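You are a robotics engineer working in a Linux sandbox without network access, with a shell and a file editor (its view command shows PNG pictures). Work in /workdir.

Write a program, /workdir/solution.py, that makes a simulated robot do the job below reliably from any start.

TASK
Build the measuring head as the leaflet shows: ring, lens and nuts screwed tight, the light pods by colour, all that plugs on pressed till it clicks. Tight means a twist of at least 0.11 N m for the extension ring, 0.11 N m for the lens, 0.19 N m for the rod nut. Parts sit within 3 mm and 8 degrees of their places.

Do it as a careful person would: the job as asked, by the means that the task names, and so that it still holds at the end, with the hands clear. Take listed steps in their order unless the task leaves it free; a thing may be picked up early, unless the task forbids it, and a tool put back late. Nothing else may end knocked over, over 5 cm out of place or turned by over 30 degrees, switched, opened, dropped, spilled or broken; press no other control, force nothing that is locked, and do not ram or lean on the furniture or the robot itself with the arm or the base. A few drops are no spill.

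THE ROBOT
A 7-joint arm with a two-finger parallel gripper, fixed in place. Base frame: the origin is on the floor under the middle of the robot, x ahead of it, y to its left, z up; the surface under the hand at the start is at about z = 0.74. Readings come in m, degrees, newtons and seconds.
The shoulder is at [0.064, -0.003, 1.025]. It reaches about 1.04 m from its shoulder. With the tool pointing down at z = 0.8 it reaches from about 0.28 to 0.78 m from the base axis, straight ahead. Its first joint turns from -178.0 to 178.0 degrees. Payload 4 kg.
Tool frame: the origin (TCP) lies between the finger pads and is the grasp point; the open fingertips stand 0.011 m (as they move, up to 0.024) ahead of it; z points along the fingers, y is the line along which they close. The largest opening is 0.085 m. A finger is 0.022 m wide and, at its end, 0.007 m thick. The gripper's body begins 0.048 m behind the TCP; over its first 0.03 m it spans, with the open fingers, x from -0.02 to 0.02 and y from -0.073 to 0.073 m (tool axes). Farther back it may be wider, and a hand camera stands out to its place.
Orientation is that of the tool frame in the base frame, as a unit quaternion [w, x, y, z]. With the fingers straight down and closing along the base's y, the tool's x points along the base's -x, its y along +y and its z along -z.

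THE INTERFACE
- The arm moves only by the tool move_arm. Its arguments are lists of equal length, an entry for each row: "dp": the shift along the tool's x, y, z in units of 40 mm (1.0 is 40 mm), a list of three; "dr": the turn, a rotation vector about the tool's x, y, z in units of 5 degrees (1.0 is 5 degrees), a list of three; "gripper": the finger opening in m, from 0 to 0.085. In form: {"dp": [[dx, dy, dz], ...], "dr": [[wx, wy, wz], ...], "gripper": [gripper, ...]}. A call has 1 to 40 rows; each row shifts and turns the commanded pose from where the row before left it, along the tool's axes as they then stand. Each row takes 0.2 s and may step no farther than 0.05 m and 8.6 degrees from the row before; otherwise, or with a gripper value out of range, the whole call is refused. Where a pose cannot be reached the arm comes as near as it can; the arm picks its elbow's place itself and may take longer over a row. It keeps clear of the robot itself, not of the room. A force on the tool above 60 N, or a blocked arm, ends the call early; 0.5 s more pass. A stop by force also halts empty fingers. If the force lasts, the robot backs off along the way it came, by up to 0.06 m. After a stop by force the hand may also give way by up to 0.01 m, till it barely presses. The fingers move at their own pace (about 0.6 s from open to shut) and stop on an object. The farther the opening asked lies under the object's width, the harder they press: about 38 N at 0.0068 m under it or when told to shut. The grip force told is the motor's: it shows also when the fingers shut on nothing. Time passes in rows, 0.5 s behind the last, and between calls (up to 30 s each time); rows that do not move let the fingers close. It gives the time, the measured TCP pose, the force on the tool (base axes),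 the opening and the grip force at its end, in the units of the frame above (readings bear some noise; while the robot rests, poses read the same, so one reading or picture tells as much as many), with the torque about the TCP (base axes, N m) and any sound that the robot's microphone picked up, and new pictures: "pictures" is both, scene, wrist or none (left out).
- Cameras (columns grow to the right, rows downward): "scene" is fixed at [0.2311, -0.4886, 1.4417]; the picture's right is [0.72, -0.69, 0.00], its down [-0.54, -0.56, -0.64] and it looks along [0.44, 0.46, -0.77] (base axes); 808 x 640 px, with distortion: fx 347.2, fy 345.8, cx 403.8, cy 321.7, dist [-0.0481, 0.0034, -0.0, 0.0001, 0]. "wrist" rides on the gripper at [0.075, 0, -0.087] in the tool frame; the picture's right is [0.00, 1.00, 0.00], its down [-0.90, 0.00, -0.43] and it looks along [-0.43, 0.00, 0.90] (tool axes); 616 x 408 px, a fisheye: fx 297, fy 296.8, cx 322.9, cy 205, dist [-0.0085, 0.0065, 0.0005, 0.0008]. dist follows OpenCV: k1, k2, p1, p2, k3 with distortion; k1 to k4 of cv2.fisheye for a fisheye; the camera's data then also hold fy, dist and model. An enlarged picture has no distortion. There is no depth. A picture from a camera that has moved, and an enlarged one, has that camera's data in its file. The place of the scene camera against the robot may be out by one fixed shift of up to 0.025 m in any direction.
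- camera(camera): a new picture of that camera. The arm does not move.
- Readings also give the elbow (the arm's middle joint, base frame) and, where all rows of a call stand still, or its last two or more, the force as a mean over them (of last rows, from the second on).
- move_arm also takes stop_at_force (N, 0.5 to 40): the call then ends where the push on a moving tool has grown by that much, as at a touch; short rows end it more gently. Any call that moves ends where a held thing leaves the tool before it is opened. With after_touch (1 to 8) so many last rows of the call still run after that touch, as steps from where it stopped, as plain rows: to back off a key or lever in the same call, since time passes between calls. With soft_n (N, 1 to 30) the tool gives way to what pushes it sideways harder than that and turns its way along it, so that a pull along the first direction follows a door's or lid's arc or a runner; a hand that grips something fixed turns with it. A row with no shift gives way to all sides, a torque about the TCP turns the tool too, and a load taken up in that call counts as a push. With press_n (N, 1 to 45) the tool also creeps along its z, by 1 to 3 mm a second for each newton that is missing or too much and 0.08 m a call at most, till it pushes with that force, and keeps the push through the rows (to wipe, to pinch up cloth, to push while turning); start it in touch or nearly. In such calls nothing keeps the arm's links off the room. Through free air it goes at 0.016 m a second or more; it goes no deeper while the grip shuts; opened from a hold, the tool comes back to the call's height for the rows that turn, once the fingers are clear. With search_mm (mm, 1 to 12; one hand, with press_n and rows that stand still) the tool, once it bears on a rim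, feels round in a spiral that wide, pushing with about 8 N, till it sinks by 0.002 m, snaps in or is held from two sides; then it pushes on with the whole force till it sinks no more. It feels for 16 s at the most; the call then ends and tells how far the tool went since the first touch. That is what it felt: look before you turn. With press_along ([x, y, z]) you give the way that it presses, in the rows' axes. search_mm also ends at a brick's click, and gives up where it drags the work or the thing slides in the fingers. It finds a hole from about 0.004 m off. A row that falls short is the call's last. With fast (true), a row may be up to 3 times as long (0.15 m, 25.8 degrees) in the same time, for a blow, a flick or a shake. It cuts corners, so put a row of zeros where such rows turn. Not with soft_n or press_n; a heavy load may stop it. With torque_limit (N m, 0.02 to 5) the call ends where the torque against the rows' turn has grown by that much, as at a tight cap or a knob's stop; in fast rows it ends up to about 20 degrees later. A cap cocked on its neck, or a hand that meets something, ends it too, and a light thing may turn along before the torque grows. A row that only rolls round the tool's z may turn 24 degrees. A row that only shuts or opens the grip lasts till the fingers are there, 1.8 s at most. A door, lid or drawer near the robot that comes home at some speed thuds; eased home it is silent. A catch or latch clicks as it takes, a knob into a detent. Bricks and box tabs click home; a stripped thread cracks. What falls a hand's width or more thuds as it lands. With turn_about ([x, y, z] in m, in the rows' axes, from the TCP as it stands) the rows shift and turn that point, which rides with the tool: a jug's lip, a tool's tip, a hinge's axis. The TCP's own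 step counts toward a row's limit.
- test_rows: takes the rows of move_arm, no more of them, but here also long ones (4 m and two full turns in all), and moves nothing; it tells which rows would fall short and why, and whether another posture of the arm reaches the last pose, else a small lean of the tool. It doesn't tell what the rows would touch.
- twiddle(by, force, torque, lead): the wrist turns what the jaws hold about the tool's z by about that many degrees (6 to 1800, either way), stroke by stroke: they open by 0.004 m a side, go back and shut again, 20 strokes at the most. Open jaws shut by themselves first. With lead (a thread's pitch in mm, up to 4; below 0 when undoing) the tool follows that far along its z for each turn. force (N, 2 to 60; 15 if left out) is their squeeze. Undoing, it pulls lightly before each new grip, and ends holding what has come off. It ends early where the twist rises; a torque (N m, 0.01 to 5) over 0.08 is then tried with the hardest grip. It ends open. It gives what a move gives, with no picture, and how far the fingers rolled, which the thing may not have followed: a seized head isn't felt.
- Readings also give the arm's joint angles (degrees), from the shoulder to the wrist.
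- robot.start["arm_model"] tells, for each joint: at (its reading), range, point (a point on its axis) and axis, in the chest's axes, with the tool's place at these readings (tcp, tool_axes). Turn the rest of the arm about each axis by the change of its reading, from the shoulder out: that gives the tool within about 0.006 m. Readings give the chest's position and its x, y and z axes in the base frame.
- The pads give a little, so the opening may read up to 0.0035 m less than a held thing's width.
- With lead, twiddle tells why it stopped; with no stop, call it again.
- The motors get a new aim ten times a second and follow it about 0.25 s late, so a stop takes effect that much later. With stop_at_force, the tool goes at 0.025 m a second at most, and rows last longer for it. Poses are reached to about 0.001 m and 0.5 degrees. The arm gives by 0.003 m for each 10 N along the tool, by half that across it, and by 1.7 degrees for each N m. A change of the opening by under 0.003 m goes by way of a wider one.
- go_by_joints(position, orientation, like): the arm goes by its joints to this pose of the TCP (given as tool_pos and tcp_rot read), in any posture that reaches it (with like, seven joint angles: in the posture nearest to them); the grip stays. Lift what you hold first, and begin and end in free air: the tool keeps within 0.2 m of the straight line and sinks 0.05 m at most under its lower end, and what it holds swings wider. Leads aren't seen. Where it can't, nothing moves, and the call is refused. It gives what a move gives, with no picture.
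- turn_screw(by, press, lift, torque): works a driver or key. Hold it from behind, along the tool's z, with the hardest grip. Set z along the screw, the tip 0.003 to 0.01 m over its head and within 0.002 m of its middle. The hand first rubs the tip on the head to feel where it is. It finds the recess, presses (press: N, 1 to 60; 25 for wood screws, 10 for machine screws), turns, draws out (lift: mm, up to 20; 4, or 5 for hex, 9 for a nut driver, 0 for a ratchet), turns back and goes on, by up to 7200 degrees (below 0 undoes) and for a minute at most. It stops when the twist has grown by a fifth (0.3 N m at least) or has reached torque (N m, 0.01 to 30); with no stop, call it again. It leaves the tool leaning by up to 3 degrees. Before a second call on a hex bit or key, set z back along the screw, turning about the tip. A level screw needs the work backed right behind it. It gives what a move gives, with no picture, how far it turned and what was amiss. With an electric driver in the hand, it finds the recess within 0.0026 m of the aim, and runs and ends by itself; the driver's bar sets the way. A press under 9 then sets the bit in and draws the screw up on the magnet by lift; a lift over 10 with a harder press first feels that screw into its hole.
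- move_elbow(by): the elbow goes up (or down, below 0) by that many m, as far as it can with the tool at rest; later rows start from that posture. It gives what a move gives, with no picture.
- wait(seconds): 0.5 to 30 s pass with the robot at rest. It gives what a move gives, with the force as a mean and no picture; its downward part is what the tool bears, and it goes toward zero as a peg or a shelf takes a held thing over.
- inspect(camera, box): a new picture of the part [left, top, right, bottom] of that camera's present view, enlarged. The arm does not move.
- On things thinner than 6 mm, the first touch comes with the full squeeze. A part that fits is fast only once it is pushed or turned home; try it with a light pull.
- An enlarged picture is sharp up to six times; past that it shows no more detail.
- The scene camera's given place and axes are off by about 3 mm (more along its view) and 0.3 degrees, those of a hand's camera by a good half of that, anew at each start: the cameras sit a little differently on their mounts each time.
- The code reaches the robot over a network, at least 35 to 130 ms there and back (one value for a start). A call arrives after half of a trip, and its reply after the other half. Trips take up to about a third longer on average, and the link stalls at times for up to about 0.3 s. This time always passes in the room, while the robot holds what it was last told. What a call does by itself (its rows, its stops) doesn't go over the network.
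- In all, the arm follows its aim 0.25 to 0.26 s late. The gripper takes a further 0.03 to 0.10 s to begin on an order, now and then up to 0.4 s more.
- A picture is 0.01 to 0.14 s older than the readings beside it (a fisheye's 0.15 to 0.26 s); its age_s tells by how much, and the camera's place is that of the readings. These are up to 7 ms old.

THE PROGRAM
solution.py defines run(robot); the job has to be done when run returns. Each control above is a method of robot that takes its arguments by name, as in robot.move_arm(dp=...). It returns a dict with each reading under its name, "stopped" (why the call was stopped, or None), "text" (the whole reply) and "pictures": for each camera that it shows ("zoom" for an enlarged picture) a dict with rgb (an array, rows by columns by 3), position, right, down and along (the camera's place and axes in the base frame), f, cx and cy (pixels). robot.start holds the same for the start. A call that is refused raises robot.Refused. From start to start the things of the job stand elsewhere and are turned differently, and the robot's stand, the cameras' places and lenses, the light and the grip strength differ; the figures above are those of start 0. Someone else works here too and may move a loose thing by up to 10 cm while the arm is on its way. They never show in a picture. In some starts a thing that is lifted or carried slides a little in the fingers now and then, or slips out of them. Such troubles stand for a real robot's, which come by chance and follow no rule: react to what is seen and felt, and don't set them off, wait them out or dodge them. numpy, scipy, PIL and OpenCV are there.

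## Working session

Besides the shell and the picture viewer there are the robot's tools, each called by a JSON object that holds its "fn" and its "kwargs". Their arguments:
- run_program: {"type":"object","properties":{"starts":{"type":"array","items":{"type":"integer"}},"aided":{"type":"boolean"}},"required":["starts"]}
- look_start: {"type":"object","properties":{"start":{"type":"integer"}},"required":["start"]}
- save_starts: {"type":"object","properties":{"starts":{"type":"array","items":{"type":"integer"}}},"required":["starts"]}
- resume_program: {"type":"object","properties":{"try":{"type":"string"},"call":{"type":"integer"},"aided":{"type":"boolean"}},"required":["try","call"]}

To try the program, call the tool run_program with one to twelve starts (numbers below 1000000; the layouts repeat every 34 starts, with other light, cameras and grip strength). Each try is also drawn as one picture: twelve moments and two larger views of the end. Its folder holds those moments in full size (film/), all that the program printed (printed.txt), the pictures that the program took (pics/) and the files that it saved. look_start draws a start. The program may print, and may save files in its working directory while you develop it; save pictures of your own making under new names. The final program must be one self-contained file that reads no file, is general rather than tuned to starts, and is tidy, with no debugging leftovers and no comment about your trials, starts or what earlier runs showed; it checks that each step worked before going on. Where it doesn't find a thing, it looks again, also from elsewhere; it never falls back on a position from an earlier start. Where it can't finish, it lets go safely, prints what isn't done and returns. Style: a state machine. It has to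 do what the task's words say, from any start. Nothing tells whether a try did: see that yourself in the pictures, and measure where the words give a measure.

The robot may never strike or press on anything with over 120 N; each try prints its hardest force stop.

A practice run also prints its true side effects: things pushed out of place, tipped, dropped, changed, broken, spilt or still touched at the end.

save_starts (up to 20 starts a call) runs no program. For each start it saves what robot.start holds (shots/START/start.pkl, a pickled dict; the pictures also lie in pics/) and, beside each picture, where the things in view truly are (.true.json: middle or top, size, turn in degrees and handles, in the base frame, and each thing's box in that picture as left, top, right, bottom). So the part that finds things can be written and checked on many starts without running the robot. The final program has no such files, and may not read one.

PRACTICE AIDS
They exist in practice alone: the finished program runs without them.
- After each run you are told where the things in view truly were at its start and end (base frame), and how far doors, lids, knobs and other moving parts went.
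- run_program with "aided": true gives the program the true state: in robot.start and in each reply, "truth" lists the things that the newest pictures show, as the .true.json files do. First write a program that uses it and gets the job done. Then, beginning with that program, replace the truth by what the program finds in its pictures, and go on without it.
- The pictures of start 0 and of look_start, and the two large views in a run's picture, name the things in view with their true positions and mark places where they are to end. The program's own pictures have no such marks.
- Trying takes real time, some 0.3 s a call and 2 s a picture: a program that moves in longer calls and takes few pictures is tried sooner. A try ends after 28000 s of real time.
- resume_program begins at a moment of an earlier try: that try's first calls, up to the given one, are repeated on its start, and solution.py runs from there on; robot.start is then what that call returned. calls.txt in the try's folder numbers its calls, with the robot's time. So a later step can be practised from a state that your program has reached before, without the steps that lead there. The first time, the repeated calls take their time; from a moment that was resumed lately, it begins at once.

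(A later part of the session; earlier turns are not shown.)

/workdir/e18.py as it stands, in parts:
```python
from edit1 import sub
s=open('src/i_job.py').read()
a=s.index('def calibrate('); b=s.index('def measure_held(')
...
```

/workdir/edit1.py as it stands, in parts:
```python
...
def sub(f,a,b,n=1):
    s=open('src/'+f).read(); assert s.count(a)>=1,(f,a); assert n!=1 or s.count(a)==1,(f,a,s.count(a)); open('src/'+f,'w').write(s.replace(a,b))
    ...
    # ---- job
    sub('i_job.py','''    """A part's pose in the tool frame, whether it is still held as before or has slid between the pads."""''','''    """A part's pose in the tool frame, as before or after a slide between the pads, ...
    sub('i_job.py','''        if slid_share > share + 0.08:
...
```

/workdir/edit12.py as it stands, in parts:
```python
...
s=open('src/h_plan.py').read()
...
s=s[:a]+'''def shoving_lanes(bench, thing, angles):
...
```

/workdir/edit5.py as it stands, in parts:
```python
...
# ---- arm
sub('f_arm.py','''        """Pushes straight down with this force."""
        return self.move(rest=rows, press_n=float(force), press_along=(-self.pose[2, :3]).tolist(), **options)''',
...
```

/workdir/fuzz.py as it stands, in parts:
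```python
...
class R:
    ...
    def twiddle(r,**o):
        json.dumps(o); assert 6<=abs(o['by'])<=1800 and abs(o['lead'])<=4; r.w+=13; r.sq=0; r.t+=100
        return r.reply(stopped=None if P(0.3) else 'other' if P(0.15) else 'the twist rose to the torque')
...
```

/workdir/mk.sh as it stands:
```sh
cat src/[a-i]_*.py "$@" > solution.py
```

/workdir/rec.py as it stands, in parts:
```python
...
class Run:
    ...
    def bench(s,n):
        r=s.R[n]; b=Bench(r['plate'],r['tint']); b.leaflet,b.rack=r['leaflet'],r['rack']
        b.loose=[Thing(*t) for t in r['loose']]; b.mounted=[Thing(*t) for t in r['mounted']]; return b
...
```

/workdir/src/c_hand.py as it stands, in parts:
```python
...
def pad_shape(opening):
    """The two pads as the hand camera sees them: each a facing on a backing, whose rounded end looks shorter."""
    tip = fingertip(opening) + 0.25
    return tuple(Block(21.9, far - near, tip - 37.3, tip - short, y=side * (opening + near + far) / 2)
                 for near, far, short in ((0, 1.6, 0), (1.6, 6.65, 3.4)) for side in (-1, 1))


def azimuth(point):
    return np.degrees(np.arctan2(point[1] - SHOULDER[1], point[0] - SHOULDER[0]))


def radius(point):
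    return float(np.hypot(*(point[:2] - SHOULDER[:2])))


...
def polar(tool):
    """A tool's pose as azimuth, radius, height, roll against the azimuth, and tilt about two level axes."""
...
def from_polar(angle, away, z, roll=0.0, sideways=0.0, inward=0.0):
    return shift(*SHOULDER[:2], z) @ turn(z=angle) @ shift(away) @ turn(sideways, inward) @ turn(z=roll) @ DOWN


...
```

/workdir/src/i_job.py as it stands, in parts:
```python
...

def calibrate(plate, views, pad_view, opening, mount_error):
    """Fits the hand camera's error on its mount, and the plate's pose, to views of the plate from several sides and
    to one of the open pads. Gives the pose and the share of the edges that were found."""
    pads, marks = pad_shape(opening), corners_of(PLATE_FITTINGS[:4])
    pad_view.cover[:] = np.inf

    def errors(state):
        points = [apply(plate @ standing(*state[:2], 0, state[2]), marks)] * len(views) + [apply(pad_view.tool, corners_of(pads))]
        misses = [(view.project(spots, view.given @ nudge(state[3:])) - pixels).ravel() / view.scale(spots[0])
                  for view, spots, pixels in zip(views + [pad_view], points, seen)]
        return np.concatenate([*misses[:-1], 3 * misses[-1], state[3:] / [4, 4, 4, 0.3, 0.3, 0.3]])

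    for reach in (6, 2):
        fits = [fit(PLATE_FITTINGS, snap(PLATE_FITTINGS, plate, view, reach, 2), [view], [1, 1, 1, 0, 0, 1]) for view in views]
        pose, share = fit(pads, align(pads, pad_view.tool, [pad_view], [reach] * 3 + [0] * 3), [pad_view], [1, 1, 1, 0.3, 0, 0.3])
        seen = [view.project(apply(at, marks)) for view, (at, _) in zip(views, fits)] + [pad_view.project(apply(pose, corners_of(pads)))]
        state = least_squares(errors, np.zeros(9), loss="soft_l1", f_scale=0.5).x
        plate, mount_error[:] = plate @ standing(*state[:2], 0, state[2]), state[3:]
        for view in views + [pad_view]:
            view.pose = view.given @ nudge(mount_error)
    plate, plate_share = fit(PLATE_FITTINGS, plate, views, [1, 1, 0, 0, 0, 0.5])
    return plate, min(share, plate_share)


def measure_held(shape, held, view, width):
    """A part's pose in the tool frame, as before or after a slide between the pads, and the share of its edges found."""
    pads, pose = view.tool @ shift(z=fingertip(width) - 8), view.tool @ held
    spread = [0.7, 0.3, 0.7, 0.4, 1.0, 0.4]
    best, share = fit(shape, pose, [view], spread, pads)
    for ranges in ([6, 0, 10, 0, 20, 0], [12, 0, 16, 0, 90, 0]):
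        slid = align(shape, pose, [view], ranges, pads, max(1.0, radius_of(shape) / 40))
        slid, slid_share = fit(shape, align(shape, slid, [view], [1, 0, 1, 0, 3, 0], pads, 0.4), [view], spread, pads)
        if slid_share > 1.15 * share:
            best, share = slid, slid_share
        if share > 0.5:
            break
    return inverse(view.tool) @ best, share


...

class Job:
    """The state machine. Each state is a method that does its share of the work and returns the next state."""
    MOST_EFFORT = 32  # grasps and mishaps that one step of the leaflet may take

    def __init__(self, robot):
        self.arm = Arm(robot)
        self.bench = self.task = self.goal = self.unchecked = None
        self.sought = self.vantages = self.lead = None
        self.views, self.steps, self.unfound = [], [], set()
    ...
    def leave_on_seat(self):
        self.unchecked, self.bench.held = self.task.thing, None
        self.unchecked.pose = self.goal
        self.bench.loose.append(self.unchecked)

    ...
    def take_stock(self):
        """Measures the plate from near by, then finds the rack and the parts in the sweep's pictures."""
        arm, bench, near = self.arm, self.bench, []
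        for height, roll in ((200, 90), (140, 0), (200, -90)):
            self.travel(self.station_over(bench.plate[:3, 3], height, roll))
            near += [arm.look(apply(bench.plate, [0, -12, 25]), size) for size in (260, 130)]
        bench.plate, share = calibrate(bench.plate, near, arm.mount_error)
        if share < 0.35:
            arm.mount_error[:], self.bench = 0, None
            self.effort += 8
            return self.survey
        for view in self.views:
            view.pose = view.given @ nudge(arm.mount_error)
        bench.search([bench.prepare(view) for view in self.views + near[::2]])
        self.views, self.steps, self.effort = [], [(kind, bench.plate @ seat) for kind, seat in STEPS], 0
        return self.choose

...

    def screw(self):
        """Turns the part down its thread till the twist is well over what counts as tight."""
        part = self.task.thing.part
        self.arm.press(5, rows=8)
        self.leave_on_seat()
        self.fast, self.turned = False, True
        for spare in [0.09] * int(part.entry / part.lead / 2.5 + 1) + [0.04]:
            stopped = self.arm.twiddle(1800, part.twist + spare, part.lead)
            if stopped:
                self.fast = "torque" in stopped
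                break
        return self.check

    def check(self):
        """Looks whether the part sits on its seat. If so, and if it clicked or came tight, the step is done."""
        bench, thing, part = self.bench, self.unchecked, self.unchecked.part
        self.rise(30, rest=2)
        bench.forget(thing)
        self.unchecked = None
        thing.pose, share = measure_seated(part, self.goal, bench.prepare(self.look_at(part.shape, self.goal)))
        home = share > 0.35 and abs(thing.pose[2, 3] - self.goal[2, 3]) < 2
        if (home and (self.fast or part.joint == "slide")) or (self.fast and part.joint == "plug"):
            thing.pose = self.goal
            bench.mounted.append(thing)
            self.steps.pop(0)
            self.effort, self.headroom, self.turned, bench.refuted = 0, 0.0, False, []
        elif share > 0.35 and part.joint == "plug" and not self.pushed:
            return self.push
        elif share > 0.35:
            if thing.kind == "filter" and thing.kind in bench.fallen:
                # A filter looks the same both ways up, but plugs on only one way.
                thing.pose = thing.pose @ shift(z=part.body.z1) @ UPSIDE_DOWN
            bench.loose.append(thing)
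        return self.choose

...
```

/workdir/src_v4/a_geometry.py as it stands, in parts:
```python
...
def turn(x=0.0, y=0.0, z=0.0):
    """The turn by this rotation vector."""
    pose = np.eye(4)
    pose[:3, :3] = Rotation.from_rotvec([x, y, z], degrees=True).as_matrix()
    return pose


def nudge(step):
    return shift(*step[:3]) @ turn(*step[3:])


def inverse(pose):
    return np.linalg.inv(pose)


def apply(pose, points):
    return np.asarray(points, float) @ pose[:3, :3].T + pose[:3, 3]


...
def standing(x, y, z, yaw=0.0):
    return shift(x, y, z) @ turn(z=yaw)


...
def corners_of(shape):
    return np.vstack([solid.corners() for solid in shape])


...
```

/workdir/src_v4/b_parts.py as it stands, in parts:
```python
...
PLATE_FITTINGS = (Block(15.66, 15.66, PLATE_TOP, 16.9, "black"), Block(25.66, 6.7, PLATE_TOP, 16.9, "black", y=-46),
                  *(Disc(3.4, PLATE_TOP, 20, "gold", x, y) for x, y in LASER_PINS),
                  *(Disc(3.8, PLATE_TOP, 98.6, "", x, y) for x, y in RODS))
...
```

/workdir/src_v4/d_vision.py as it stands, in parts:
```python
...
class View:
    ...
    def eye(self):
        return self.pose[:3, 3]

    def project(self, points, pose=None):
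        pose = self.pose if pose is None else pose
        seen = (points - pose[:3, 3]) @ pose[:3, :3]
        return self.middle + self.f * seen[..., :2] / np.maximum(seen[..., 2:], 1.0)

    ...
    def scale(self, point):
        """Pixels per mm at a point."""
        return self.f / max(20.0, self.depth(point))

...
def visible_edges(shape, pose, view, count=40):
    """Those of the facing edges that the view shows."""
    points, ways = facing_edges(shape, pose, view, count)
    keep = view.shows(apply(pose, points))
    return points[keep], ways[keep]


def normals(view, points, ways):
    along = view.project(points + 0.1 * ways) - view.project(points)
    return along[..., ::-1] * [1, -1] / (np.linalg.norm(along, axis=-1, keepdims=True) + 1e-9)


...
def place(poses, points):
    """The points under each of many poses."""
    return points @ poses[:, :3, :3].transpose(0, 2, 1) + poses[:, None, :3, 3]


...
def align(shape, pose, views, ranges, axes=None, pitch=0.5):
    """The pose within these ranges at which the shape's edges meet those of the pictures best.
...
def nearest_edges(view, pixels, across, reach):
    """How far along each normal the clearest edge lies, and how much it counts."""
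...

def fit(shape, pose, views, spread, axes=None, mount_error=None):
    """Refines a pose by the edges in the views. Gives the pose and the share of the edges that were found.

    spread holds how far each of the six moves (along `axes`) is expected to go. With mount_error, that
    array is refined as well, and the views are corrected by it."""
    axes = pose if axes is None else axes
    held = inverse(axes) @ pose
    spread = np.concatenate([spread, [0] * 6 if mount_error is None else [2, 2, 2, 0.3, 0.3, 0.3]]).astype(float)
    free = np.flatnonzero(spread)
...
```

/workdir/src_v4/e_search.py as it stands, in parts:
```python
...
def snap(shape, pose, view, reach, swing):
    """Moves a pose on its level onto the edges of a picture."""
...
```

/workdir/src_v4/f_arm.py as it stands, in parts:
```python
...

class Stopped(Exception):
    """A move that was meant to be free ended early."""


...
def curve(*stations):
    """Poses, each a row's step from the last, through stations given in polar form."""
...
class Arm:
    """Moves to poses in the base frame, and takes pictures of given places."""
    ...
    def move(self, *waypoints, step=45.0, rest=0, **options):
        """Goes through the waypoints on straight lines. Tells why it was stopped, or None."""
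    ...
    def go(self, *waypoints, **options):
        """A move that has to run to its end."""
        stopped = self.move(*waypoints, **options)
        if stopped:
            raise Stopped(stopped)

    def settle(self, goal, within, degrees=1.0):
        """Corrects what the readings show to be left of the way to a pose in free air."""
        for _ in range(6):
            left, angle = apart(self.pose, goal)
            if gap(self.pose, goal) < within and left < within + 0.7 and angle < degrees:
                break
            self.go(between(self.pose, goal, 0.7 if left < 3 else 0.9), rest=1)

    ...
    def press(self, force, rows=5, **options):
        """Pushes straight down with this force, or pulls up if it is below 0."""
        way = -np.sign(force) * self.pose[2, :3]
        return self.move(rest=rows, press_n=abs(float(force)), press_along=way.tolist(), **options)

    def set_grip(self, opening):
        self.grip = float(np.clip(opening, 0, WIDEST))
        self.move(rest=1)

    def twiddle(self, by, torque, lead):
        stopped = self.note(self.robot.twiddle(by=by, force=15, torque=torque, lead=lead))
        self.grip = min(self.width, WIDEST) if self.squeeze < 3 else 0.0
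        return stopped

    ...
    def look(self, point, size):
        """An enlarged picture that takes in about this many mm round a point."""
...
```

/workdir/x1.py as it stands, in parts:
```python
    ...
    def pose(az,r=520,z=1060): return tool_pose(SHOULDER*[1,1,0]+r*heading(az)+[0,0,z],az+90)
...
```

View /workdir/v/a.png

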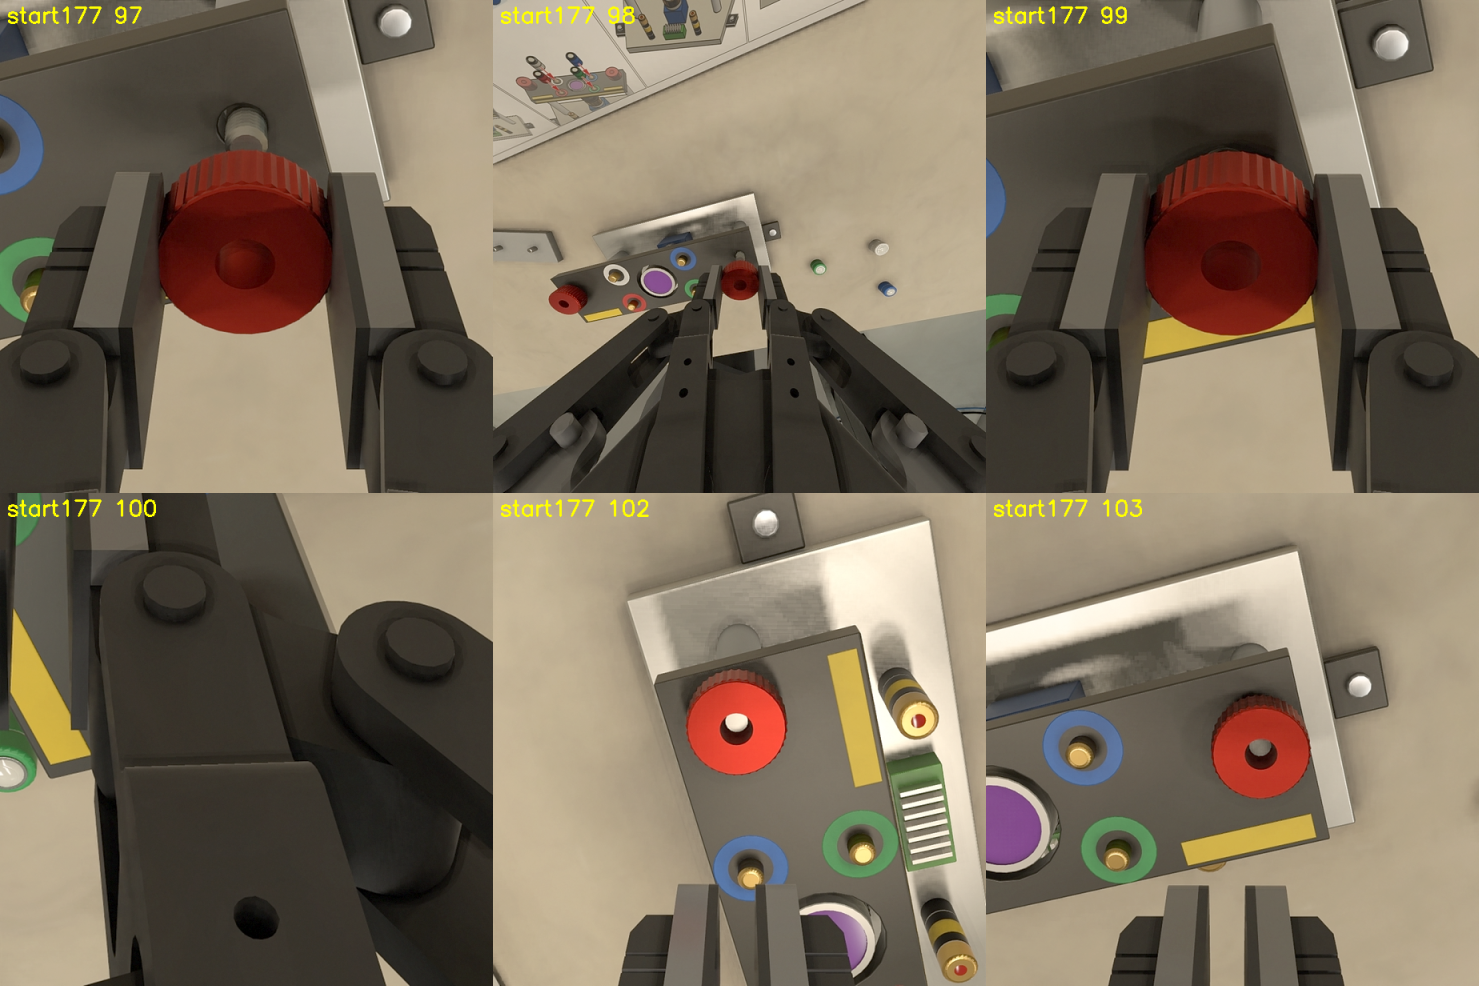

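```bash
cd /workdir; cat > solution.py <<'E'
def show(r):
    print({k:v for k,v in r.items() if k not in('text','truth','pictures','arm_model','elbow','chest axes','chest position')})
def run(robot):
    show(robot.start)
    r=robot.twiddle(by=1800,force=15,torque=0.28,lead=1.15); show(r); print(r['text'])
E
```

```text
(no output)
```

{"fn": "resume_program", "kwargs": {"try": "027_start177", "call": 323, "aided": true}}

```text
start 177: the program ran to its end; ended at 1010 s after 1 calls; force stops 0; side effects: none; picture: runs/028_start177/film.png
truly, at the start (base frame, m): spacer tube middle [0.283, 0.604, 0.785], turned -62.0 degrees; spacer tube middle [0.305, 0.563, 0.785], turned -62.0 degrees; light bridge middle [0.774, 0.13, 0.748], turned 129.0 degrees; camera middle [0.459, 0.119, 0.755], turned -129.0 degrees; extension ring middle [0.153, 0.451, 0.748], turned 57.0 degrees; lens middle [0.1, 0.636, 0.758], turned -37.0 degrees; filter middle [0.342, 0.249, 0.745], turned -168.0 degrees; line laser middle [0.283, 0.711, 0.761], turned 112.0 degrees; line laser middle [0.28, 0.442, 0.761], turned 163.0 degrees; light driver middle [0.396, 0.696, 0.749], turned 157.0 degrees; rod nut middle [0.601, 0.164, 0.747], turned -91.0 degrees; rod nut middle [0.518, 0.071, 0.747], turned 8.0 degrees; light pod middle [0.43, 0.048, 0.747], turned -5.0 degrees; light pod middle [0.517, 0.134, 0.747], turned 117.0 degrees; light pod middle [0.54, 0.019, 0.747], turned 5.0 degrees; light pod middle [0.582, 0.084, 0.747], turned -56.0 degrees
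truly, at the end (base frame, m): spacer tube middle [0.399, 0.376, 0.787], turned -76.0 degrees; light bridge middle [0.451, 0.313, 0.83], turned -45.0 degrees; camera middle [0.451, 0.313, 0.768], turned -135.0 degrees; lens middle [0.451, 0.313, 0.81], turned -81.0 degrees; filter middle [0.451, 0.313, 0.828], turned -168.0 degrees; line laser middle [0.455, 0.243, 0.773], turned 87.0 degrees; line laser middle [0.382, 0.317, 0.773], turned 148.0 degrees; light driver middle [0.419, 0.28, 0.761], turned 135.0 degrees; rod nut middle [0.399, 0.376, 0.839], turned -85.0 degrees; rod nut middle [0.515, 0.26, 0.839], turned 6.0 degrees; light pod middle [0.43, 0.048, 0.747], turned -5.0 degrees; light pod middle [0.517, 0.134, 0.747], turned 117.0 degrees; light pod middle [0.54, 0.019, 0.747], turned 5.0 degrees; light pod middle [0.582, 0.084, 0.747], turned -56.0 degrees; leaflet middle [0.65, 0.476, 0.873], turned -41.0 degrees; peg board middle [0.315, 0.543, 0.749], turned -61.0 degrees
{'stopped': None, 'time': 947.8, 'tool_pos': [0.5155, 0.2603, 0.8645], 'tcp_rot': [-0.006, -0.085, 0.996, -0.002], 'contact_force': [-0.3, -0.2, -0.2], 'mean force': [-0.21, -0.12, 0.01], 'wrist_torque': [0.03, 0.02, 0.01], 'width': 0.0384, 'gripper_force': 0.1, 'joint angles': [54.5, 45.1, 44.3, 85.6, -33.3, 63.9, -173.6], 'fingers rolled': 900.0, 'strokes': 6}
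{'stopped': 'the grip shut on nothing', 'time': 1009.5, 'tool_pos': [0.495, 0.2775, 0.86], 'tcp_rot': [-0.019, 0.63, 0.776, -0.003], 'contact_force': [0.1, 0.4, -0.3], 'mean force': [-0.08, -0.1, -0.02], 'wrist_torque': [-0.04, -0.04, 0.01], 'width': 0.0, 'gripper_force': 16.4, 'joint angles': [54.5, 43.5, 40.2, 87.5, -32.2, 62.1, 95.9], 'heard': 'pop', 'fingers rolled': 420.0, 'strokes': 5}
time: 1009.5
tool_pos: [0.495, 0.2775, 0.86]
tcp_rot: [-0.019, 0.63, 0.776, -0.003]
contact_force: [0.1, 0.4, -0.3]
mean force: [-0.08, -0.1, -0.02]
wrist_torque: [-0.04, -0.04, 0.01]
width: 0.0
gripper_force: 16.4
joint angles: [54.5, 43.5, 40.2, 87.5, -32.2, 62.1, 95.9]
elbow: [0.2336, 0.2357, 1.3252]
chest position: [0.0002, -0.0, 1.0247]
chest axes: [[1.0, 0.0, 0.0], [0.0, 1.0, 0.0], [0.0, 0.0, 1.0]]
heard: pop
fingers rolled: 420.0
strokes: 5
stopped: the grip shut on nothing
```

```bash
cd /workdir; ls runs/028_start177 runs/028_start177/film; cat runs/028_start177/calls.txt | tail -3
```

```text
runs/028_start177:
calls.txt
film
film.png
printed.txt
solution.py

runs/028_start177/film:
00_0s.png
01_35s.png
02_65s.png
03_86s.png
04_105s.png
05_215s.png
06_325s.png
07_405s.png
08_474s.png
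09_587s.png
10_787s.png
11_1010s.png
322 876.9 s twiddle
323 947.8 s twiddle
324 1009.5 s twiddle
```

View /workdir/runs/028_start177/film.png

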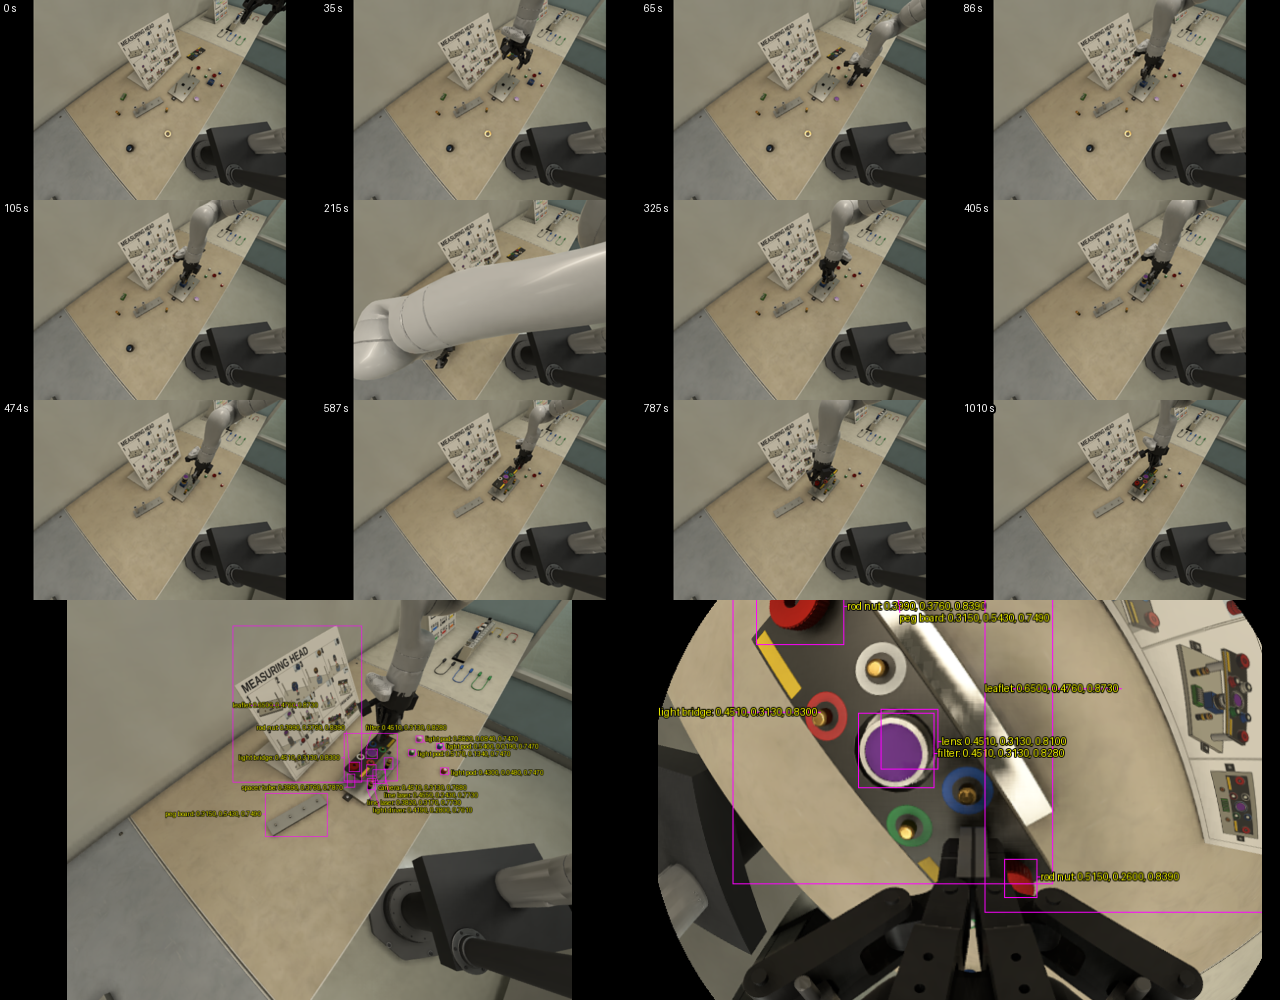

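```bash
cd /workdir; cat > solution.py <<'E'
import numpy as np
def show(n,r):
    print(n,r['time'],np.round(np.array(r['tool_pos'])*1000-[515.3,260.3,860.6],1),'F',r.get('mean force'),'T',r['wrist_torque'],'w',r['width'],r['gripper_force'],'j',r['joint angles'][2::2],{k:r.get(k) for k in('stopped','heard','fingers rolled','strokes') if r.get(k)})
def truth(robot):
    print('   ',[(t['name'],t['centre'],t['yaw']) for t in robot.camera(camera='scene')['truth'] if t['name'] in('rod nut','filter','light bridge')])
def run(robot):
    show('start',robot.start); truth(robot)
    r=robot.twiddle(by=1800,force=15,torque=0.08,lead=1.15); show('low',r); truth(robot)
    for k in range(3):
        r=robot.twiddle(by=60,force=15,torque=0.28,lead=1.15); show('high',r); truth(robot)
        if r['stopped']: break
E
```

```text
(no output)
```

{"fn": "resume_program", "kwargs": {"try": "027_start177", "call": 323, "aided": true}}

```text
start 177: the program ran to its end; ended at 1037 s after 9 calls; force stops 0; side effects: none; picture: runs/029_start177/film.png
truly, at the start (base frame, m): spacer tube middle [0.283, 0.604, 0.785], turned -62.0 degrees; spacer tube middle [0.305, 0.563, 0.785], turned -62.0 degrees; light bridge middle [0.774, 0.13, 0.748], turned 129.0 degrees; camera middle [0.459, 0.119, 0.755], turned -129.0 degrees; extension ring middle [0.153, 0.451, 0.748], turned 57.0 degrees; lens middle [0.1, 0.636, 0.758], turned -37.0 degrees; filter middle [0.342, 0.249, 0.745], turned -168.0 degrees; line laser middle [0.283, 0.711, 0.761], turned 112.0 degrees; line laser middle [0.28, 0.442, 0.761], turned 163.0 degrees; light driver middle [0.396, 0.696, 0.749], turned 157.0 degrees; rod nut middle [0.601, 0.164, 0.747], turned -91.0 degrees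; rod nut middle [0.518, 0.071, 0.747], turned 8.0 degrees; light pod middle [0.43, 0.048, 0.747], turned -5.0 degrees; light pod middle [0.517, 0.134, 0.747], turned 117.0 degrees; light pod middle [0.54, 0.019, 0.747], turned 5.0 degrees; light pod middle [0.582, 0.084, 0.747], turned -56.0 degrees
truly, at the end (base frame, m): spacer tube middle [0.399, 0.376, 0.787], turned -76.0 degrees; light bridge middle [0.451, 0.313, 0.83], turned -45.0 degrees; camera middle [0.451, 0.313, 0.767], turned -135.0 degrees; filter middle [0.451, 0.313, 0.827], turned -168.0 degrees; line laser middle [0.455, 0.243, 0.773], turned 87.0 degrees; line laser middle [0.382, 0.317, 0.773], turned 148.0 degrees; light driver middle [0.419, 0.28, 0.761], turned 135.0 degrees; rod nut middle [0.399, 0.376, 0.839], turned -81.0 degrees; rod nut middle [0.515, 0.26, 0.839], turned -1.0 degrees; light pod middle [0.43, 0.048, 0.747], turned -5.0 degrees; light pod middle [0.517, 0.134, 0.747], turned 117.0 degrees; light pod middle [0.54, 0.019, 0.747], turned 5.0 degrees; light pod middle [0.582, 0.084, 0.747], turned -56.0 degrees; leaflet middle [0.65, 0.476, 0.873], turned -41.0 degrees; peg board middle [0.315, 0.543, 0.749], turned -61.0 degrees
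start 947.8 [ 0.2 -0.   3.9] F [-0.21, -0.12, 0.01] T [0.03, 0.02, 0.01] w 0.0384 0.1 j [44.3, -33.3, -173.6] {'fingers rolled': 900.0, 'strokes': 6}
    [('light bridge', [0.451, 0.313, 0.83], -45.0), ('filter', [0.451, 0.313, 0.827], -168.0), ('rod nut', [0.399, 0.376, 0.839], -81.0), ('rod nut', [0.515, 0.26, 0.841], -4.0)]
low 986.2 [-0.2  0.3  2.6] F [-0.08, -0.13, -0.02] T [-0.04, -0.04, 0.01] w 0.0384 0.0 j [23.6, -17.1, -104.8] {'stopped': 'the twist at the wrist rose to the torque asked for', 'fingers rolled': 322.0, 'strokes': 4}
    [('light bridge', [0.451, 0.313, 0.83], -45.0), ('filter', [0.451, 0.313, 0.827], -168.0), ('rod nut', [0.399, 0.376, 0.839], -81.0), ('rod nut', [0.515, 0.26, 0.839], 17.0)]
high 1001.2 [0.2 0.3 2.7] F [0.0, -0.03, 0.0] T [-0.04, -0.05, -0.01] w 0.039 0.0 j [40.6, -30.5, -161.8] {'fingers rolled': 60.0, 'strokes': 2}
    [('light bridge', [0.451, 0.313, 0.83], -45.0), ('filter', [0.451, 0.313, 0.827], -168.0), ('rod nut', [0.399, 0.376, 0.839], -81.0), ('rod nut', [0.515, 0.26, 0.839], 1.0)]
high 1022.7 [0.8 0.2 3.2] F [0.12, 0.05, 0.22] T [0.0, 0.01, 0.01] w 0.0393 0.0 j [43.0, -32.6, -170.6] {'fingers rolled': 60.0, 'strokes': 3}
    [('light bridge', [0.451, 0.313, 0.83], -45.0), ('filter', [0.451, 0.313, 0.827], -168.0), ('rod nut', [0.399, 0.376, 0.839], -81.0), ('rod nut', [0.515, 0.26, 0.839], 0.0)]
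high 1036.7 [1.2 0.7 2.8] F [0.24, -0.3, 0.28] T [-0.01, 0.0, 0.0] w 0.0383 0.0 j [42.6, -32.5, -169.8] {'fingers rolled': 60.0, 'strokes': 1}
    [('light bridge', [0.451, 0.313, 0.83], -45.0), ('filter', [0.451, 0.313, 0.827], -168.0), ('rod nut', [0.399, 0.376, 0.839], -81.0), ('rod nut', [0.515, 0.26, 0.839], -1.0)]
```

```bash
cd /workdir
cat src/[a-f]_*.py > solution.py; cat >> solution.py <<'E'
class Spy:
    def __init__(s,r): s._r=r; s.start=r.start; s.Refused=r.Refused
    def __getattr__(s,n):
        def g(**k):
            r=getattr(s._r,n)(**k)
            if n!='camera': print(n,r['time'],np.round(np.array(r['tool_pos'])*1000-[515.3,260.3,860.6],1),'F',r.get('mean force'),'T',r['wrist_torque'],'w',r['width'],r['gripper_force'],'j',r['joint angles'][2::2],{k:r.get(k) for k in('stopped','heard','fingers rolled','strokes') if r.get(k)})
            return r
        return g
def truth(robot):
    print('   ',[(t['name'],t['centre'],t['yaw']) for t in robot.camera(camera='scene')['truth'] if t['name'] in('rod nut','filter')])
def run(robot):
    robot=Spy(robot); robot.start.setdefault('pictures',{}); arm=Arm(robot)
    arm.twiddle(1800,0.08,1.15); truth(robot)
    p=np.array([515.3,260.3,861.6]); tool=from_polar(azimuth(p),radius(p),p[2],30)
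    for torque in (0.22,0.24,0.28,0.24):
        arm.go(*curve(arm.station,polar(tool))); arm.settle(tool,0.8); opening=arm.grip
        arm.set_grip(0); print('limit',torque)
        arm.move(*(arm.pose@turn(z=k) for k in range(3,61,3)),torque_limit=torque)
        arm.move(rest=3)
        arm.set_grip(opening); truth(robot)
E
```

```text
(no output)
```

{"fn": "resume_program", "kwargs": {"try": "027_start177", "call": 323, "aided": true}}

```text
start 177: the program ran to its end; ended at 1018 s after 29 calls; force stops 0; side effects: none; picture: runs/030_start177/film.png
truly, at the start (base frame, m): spacer tube middle [0.283, 0.604, 0.785], turned -62.0 degrees; spacer tube middle [0.305, 0.563, 0.785], turned -62.0 degrees; light bridge middle [0.774, 0.13, 0.748], turned 129.0 degrees; camera middle [0.459, 0.119, 0.755], turned -129.0 degrees; extension ring middle [0.153, 0.451, 0.748], turned 57.0 degrees; lens middle [0.1, 0.636, 0.758], turned -37.0 degrees; filter middle [0.342, 0.249, 0.745], turned -168.0 degrees; line laser middle [0.283, 0.711, 0.761], turned 112.0 degrees; line laser middle [0.28, 0.442, 0.761], turned 163.0 degrees; light driver middle [0.396, 0.696, 0.749], turned 157.0 degrees; rod nut middle [0.601, 0.164, 0.747], turned -91.0 degrees; rod nut middle [0.518, 0.071, 0.747], turned 8.0 degrees; light pod middle [0.43, 0.048, 0.747], turned -5.0 degrees; light pod middle [0.517, 0.134, 0.747], turned 117.0 degrees; light pod middle [0.54, 0.019, 0.747], turned 5.0 degrees; light pod middle [0.582, 0.084, 0.747], turned -56.0 degrees
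truly, at the end (base frame, m): spacer tube middle [0.514, 0.26, 0.787], turned -106.0 degrees; spacer tube middle [0.399, 0.376, 0.787], turned -76.0 degrees; light bridge middle [0.451, 0.313, 0.83], turned -45.0 degrees; camera middle [0.451, 0.313, 0.767], turned -135.0 degrees; extension ring middle [0.451, 0.313, 0.786], turned 28.0 degrees; filter middle [0.451, 0.313, 0.827], turned -168.0 degrees; line laser middle [0.455, 0.243, 0.773], turned 87.0 degrees; line laser middle [0.382, 0.317, 0.773], turned 148.0 degrees; light driver middle [0.419, 0.28, 0.761], turned 135.0 degrees; rod nut middle [0.399, 0.376, 0.839], turned -81.0 degrees; rod nut middle [0.515, 0.26, 0.839], turned 2.0 degrees; light pod middle [0.43, 0.048, 0.747], turned -5.0 degrees; light pod middle [0.517, 0.134, 0.747], turned 117.0 degrees; light pod middle [0.54, 0.019, 0.747], turned 5.0 degrees; light pod middle [0.582, 0.084, 0.747], turned -56.0 degrees; leaflet middle [0.65, 0.476, 0.873], turned -41.0 degrees
515, 0.26, 0.839], 6.0)]
move_arm 999.0 [-1.1 -0.1  0.6] F None T [-0.01, 0.0, 0.0] w 0.0383 0.0 j [-15.4, 12.3, 20.2] {}
move_arm 1000.0 [ 0.  -0.3  0.4] F None T [-0.02, 0.02, -0.01] w 0.0383 0.0 j [-15.4, 12.3, 20.2] {}
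move_arm 1001.1 [-0.5 -0.2  0.3] F [-0.58, 0.07, 0.1] T [0.06, 0.0, -0.01] w 0.0258 21.4 j [-15.7, 12.0, 20.5] {}
limit 0.24
move_arm 1002.8 [0.  0.2 0.5] F None T [-0.12, -0.01, -0.01] w 0.025 21.0 j [-12.8, 9.4, 11.2] {'stopped': 'stopped in row 5: the torque grew by the amount asked; the commanded pose is now the measured one'}
move_arm 1004.0 [0.  0.2 0.5] F [-0.49, 0.07, 0.17] T [-0.12, -0.12, 0.0] w 0.025 22.0 j [-12.8, 9.4, 11.3] {}
move_arm 1005.0 [0.1 0.2 0.6] F [0.15, -0.05, 0.1] T [0.03, 0.0, 0.01] w 0.0384 0.0 j [-12.8, 9.4, 11.3] {}
    [('filter', [0.451, 0.313, 0.827], -168.0), ('rod nut', [0.399, 0.376, 0.839], -81.0), ('rod nut', [0.515, 0.26, 0.839], 5.0)]
move_arm 1006.0 [-0.2  0.1  0.6] F None T [-0.01, 0.01, -0.02] w 0.0384 0.0 j [-15.7, 12.1, 20.8] {}
move_arm 1007.0 [-0.3 -0.1  0.9] F [-0.31, -0.11, 0.31] T [-0.01, -0.03, 0.04] w 0.0259 22.0 j [-15.6, 11.9, 20.5] {}
limit 0.28
move_arm 1009.0 [-0.4 -0.1  0.8] F None T [-0.07, -0.02, -0.04] w 0.0252 22.1 j [-11.6, 9.0, 7.9] {'stopped': 'stopped in row 6: the torque grew by the amount asked; the commanded pose is now the measured one'}
move_arm 1010.1 [-0.4 -0.   0.8] F [-0.08, 0.11, -0.21] T [0.05, 0.04, -0.03] w 0.0252 21.5 j [-11.7, 9.0, 8.1] {}
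move_arm 1011.1 [-0.3 -0.1  0.8] F [-0.09, 0.06, 0.24] T [0.0, -0.01, 0.0] w 0.0384 0.0 j [-11.7, 9.0, 8.1] {}
    [('filter', [0.451, 0.313, 0.827], -168.0), ('rod nut', [0.399, 0.376, 0.839], -81.0), ('rod nut', [0.515, 0.26, 0.839], 2.0)]
move_arm 1012.2 [-0.3 -0.   1.5] F None T [-0.03, 0.06, -0.01] w 0.0384 0.0 j [-15.5, 12.1, 20.3] {}
move_arm 1013.1 [-0.5 -0.   1.4] F [-0.37, -0.14, 0.31] T [-0.08, 0.0, 0.04] w 0.0261 21.8 j [-15.5, 12.0, 20.3] {}
limit 0.24
move_arm 1015.5 [-0.2  0.2  1.4] F None T [-0.01, -0.02, -0.08] w 0.0253 21.6 j [-11.8, 9.0, 8.3] {'stopped': 'stopped in row 6: the torque grew by the amount asked; the commanded pose is now the measured one'}
move_arm 1016.6 [-0.2  0.2  1.4] F [-0.53, -0.05, 0.27] T [-0.1, -0.03, 0.0] w 0.0253 21.8 j [-11.8, 9.0, 8.4] {}
move_arm 1017.6 [-0.2  0.2  1.4] F [0.0, -0.04, 0.03] T [-0.01, 0.01, 0.03] w 0.0383 0.1 j [-11.8, 9.0, 8.4] {}
    [('filter', [0.451, 0.313, 0.827], -168.0), ('rod nut', [0.399, 0.376, 0.839], -81.0), ('rod nut', [0.515, 0.26, 0.839], 2.0)]
```

```bash
cd /workdir; grep -h -o -E "w [0-9.]+ [0-9.]+ \{'heard': 'snap'" runs/02[0-7]*/log.txt | awk '{print int($3)}' | sort -n | uniq -c | tr '\n' ';'
```

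```text
      4 19;     10 20;     22 21;     12 22;      4 23;      7 24;      2 25;      6 26;      8 27;      3 28;     21 29;     23 30;     21 31;     15 32;     10 33;     10 34;      1 35;      5 37;     16 38;     16 39;     14 40;     25 41;      9 42;      9 43;     14 44;      6 45;
```

```bash
cd /workdir; head -9 runs/030_start177/printed.txt | cut -c1-260
cat > e19.py <<'E'
from edit1 import sub
# fit() without the mount error
s=open('src/d_vision.py').read()
a=s.index('def fit(shape')
s=s[:a]+'''def fit(shape, pose, views, spread, axes=None):
    """Refines a pose by the edges in the views. Gives the pose and the share of the edges that were found.

    spread holds how far each of the six moves (along `axes`) is expected to go."""
    axes = pose if axes is None else axes
    held, free = inverse(axes) @ pose, np.flatnonzero(spread)
    prior = np.diag(np.array(spread, float)[free] ** -2.0)
    state, share = np.zeros(6), 0.0
    for reach_mm in (0.9, 0.7, 0.5, 0.4, 0.3, 0.3):
        nudged = np.array([axes @ nudge(state + 1e-3 * np.eye(6)[k]) @ held for k in free])
        found = []
        for view in views:
            points, ways = visible_edges(shape, pose, view)
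            if len(points):
                pixels = view.project(apply(pose, points))
                across = normals(view, apply(pose, points), ways @ pose[:3, :3].T)
                reach = max(2.0, round(2 * reach_mm * view.scale(pose[:3, 3])) / 2)
                slope = ((view.project(place(nudged, points)) - pixels) * across).sum(2).T / 1e-3
                found.append((slope, *nearest_edges(view, pixels, across, reach), np.full(len(points), 0.4 * reach)))
        if not found:
            return pose, 0.0
        slope, offset, weight, width = map(np.concatenate, zip(*found))
        step = np.zeros(len(free))
        for _ in range(6):
            trust = weight / (1 + ((offset - slope @ step) / width) ** 2) / width ** 2 / 10
            step = np.linalg.solve(slope.T @ (slope * trust[:, None]) + prior,
                                   slope.T @ (trust * offset) - prior @ state[free])
        state[free] += step
        pose = axes @ nudge(state) @ held
        share = float(np.mean((weight > 0.1) & (np.abs(offset - slope @ step) < 1.5 * width)))
    return pose, share
'''
open('src/d_vision.py','w').write(s)

s=open('src/i_job.py').read()
a=s.index('def calibrate('); b=s.index('def measure_held(')
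s=s[:a]+'''def calibrate(plate, views, pad_view, opening, mount_error):
    """Fits the hand camera's error on its mount, and the plate's pose, to views of the plate from several sides and
    to one of the open pads. Gives the pose and the share of the edges that were found."""
    pads, marks = pad_shape(opening), corners_of(PLATE_FITTINGS[:4])
    pad_view.cover[:] = np.inf

    def miss(view, points, found, error):
        return (view.project(points, view.given @ nudge(error)) - view.project(found)).ravel() / view.scale(points[0])

    def errors(state):
        points, error = apply(plate @ standing(*state[:2], 0, state[2]), marks), state[3:]
        return np.concatenate([*(miss(view, points, apply(pose, marks), error) for view, pose in zip(views, plates)),
                               3 * miss(pad_view, *place(np.array([pad_view.tool, hand]), corners_of(pads)), error),
                               error / [4, 4, 4, 0.3, 0.3, 0.3]])

    for reach in (6, 2):
        plates = [fit(PLATE_FITTINGS, snap(PLATE_FITTINGS, plate, view, reach, 2), [view], [1, 1, 1, 0, 0, 1])[0]
                  for view in views]
        hand = align(pads, pad_view.tool, [pad_view], [reach, reach, reach, 0, 0, 0])
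        hand, pad_share = fit(pads, hand, [pad_view], [1, 1, 1, 0.3, 0, 0.3])
        state = least_squares(errors, np.zeros(9), loss="soft_l1", f_scale=0.5).x
        plate, mount_error[:] = plate @ standing(*state[:2], 0, state[2]), state[3:]
        for view in views + [pad_view]:
            view.pose = view.given @ nudge(mount_error)
    plate, share = fit(PLATE_FITTINGS, plate, views, [1, 1, 0, 0, 0, 0.5])
    return plate, min(share, pad_share)


'''+s[b:]
s=s.replace('rest=2)','rest=CALM)')
open('src/i_job.py','w').write(s)
sub('f_arm.py','''class Stopped(Exception):''','''CALM = 4  # rows at rest after which a picture, which is older than the readings, shows the same pose


class Stopped(Exception):''')
sub('i_job.py','''            near += [arm.look(apply(bench.plate, [0, -12, 25]), size) for size in (260, 130)]
        bench.plate, share = calibrate(bench.plate, near, arm.mount_error)
''','''            near += [arm.look(apply(bench.plate, [0, -12, 25]), size) for size in (260, 130)]
            if roll == 0:
                pad_view = arm.look(apply(arm.pose, [0, 0, -5]), 130)
        bench.plate, share = calibrate(bench.plate, near, pad_view, arm.width, arm.mount_error)
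''')
sub('f_arm.py','''    def twiddle(self, by, torque, lead):''','''    def twist(self, torque):
        """Rolls slowly on, with the hardest grip, and opens again. Tells whether the twist rose to this torque."""
        opening = self.grip
        self.set_grip(0)
        stopped = self.move(*(self.pose @ turn(z=angle) for angle in range(3, 61, 3)), torque_limit=torque)
        self.set_grip(opening)
        return "torque" in str(stopped)

    def twiddle(self, by, torque, lead):''')
s=open('src/i_job.py').read()
a=s.index('    def screw(self):'); b=s.index('    def check(self):')
s=s[:a]+'''    def screw(self):
        """Runs the part down its thread till it meets its seat."""
        part = self.task.thing.part
        self.arm.press(5, rows=8)
        self.leave_on_seat()
        self.fast, self.turned = False, True
        for _ in range(int(part.entry / part.lead / 2.5) + 2):
            stopped = self.arm.twiddle(1800, SNUG, part.lead)
            if stopped:
                return self.tighten if "torque" in stopped else self.check
        return self.check

    def tighten(self):
        """Twists the part well over what counts as tight, or as far over as the grip allows.

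        Each try begins in the middle of the wrist's range, so that the wrist stays clear of its stops."""
        tool = self.station_over_seat()
        for spare in (0.09, 0.09, 0.06, 0.04):
            self.arm.go(*curve(self.arm.station, polar(tool)))
            self.arm.settle(tool, 0.8)
            self.fast = self.arm.twist(self.task.thing.part.twist + spare)
            if self.fast:
                break
        return self.check

'''+s[b:]
open('src/i_job.py','w').write(s)
sub('i_job.py','''        tool = self.station_over_seat()
''','''        seat, height = self.goal[:3, 3], (self.goal @ inverse(self.task.held))[2, 3]
        tool = from_polar(azimuth(seat), radius(seat), height + 1, 30)
''')
sub('i_job.py','''class Job:''','''SNUG = 0.08  # N m at which a part that is run down its thread has met its seat


class Job:''')
E
python e19.py; grep -n "rest=" src/i_job.py | cut -c1-130
```

```text
twiddle 987.0 [-0.3  0.9  3.4] F [0.03, 0.03, -0.11] T [0.02, -0.02, 0.03] w 0.0384 0.0 j [23.5, -17.4, -104.7] {'stopped': 'the twist at the wrist rose to the torque asked for', 'fingers rolled': 322.0, 'strokes': 4}
    [('filter', [0.451, 0.313, 0.827], -168.0), ('rod nut', [0.399, 0.376, 0.839], -81.0), ('rod nut', [0.515, 0.26, 0.839], 17.0)]
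move_arm 991.5 [-0.5  1.3  2. ] F None T [0.03, 0.0, 0.0] w 0.0384 0.0 j [-15.5, 12.3, 20.2] {}
move_arm 992.5 [ 0.3 -0.   0.8] F None T [0.01, -0.03, 0.01] w 0.0384 0.0 j [-15.7, 12.0, 20.5] {}
move_arm 993.5 [-0.1  0.5  1.2] F [-1.14, 0.36, 0.19] T [-0.04, -0.06, 0.03] w 0.0254 21.5 j [-15.7, 12.0, 20.6] {}
limit 0.22
move_arm 995.8 [-0.1  0.3  1.2] F None T [0.04, 0.07, -0.02] w 0.0254 21.6 j [-12.7, 9.7, 11.2] {'stopped': 'stopped in row 5: the torque grew by the amount asked; the commanded pose is now the measured one'}
move_arm 997.0 [-0.1  0.3  1.2] F [-0.44, 0.42, 0.36] T [-0.06, 0.0, 0.01] w 0.0254 21.9 j [-12.7, 9.8, 11.3] {}
move_arm 997.9 [-0.1  0.3  1.2] F [-0.12, 0.23, -0.01] T [0.01, -0.04, -0.03] w 0.0383 0.1 j [-12.8, 9.8, 11.3] {}
107:    def rise(self, least=0, rest=0):
110:        self.arm.go(*poses[1:3], *poses[4:-1:3], *poses[3:][-1:], rest=rest)
119:        self.arm.go(*room.route(self.arm.station, above, carried, self.headroom), rest=CALM)
121:    def come_down(self, tool, rest=0):
211:            arm.go(*curve(arm.station, [angle - 4, 520, 1060, 90, 0, 0]), rest=CALM)
318:        self.come_down(above @ task.tool, rest=CALM)
364:        self.rise(90, rest=CALM)
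399:        self.rise(70, rest=CALM)
410:        self.arm.move(rest=3)
482:        self.rise(30, rest=CALM)
536:        self.arm.move(rest=3)
```

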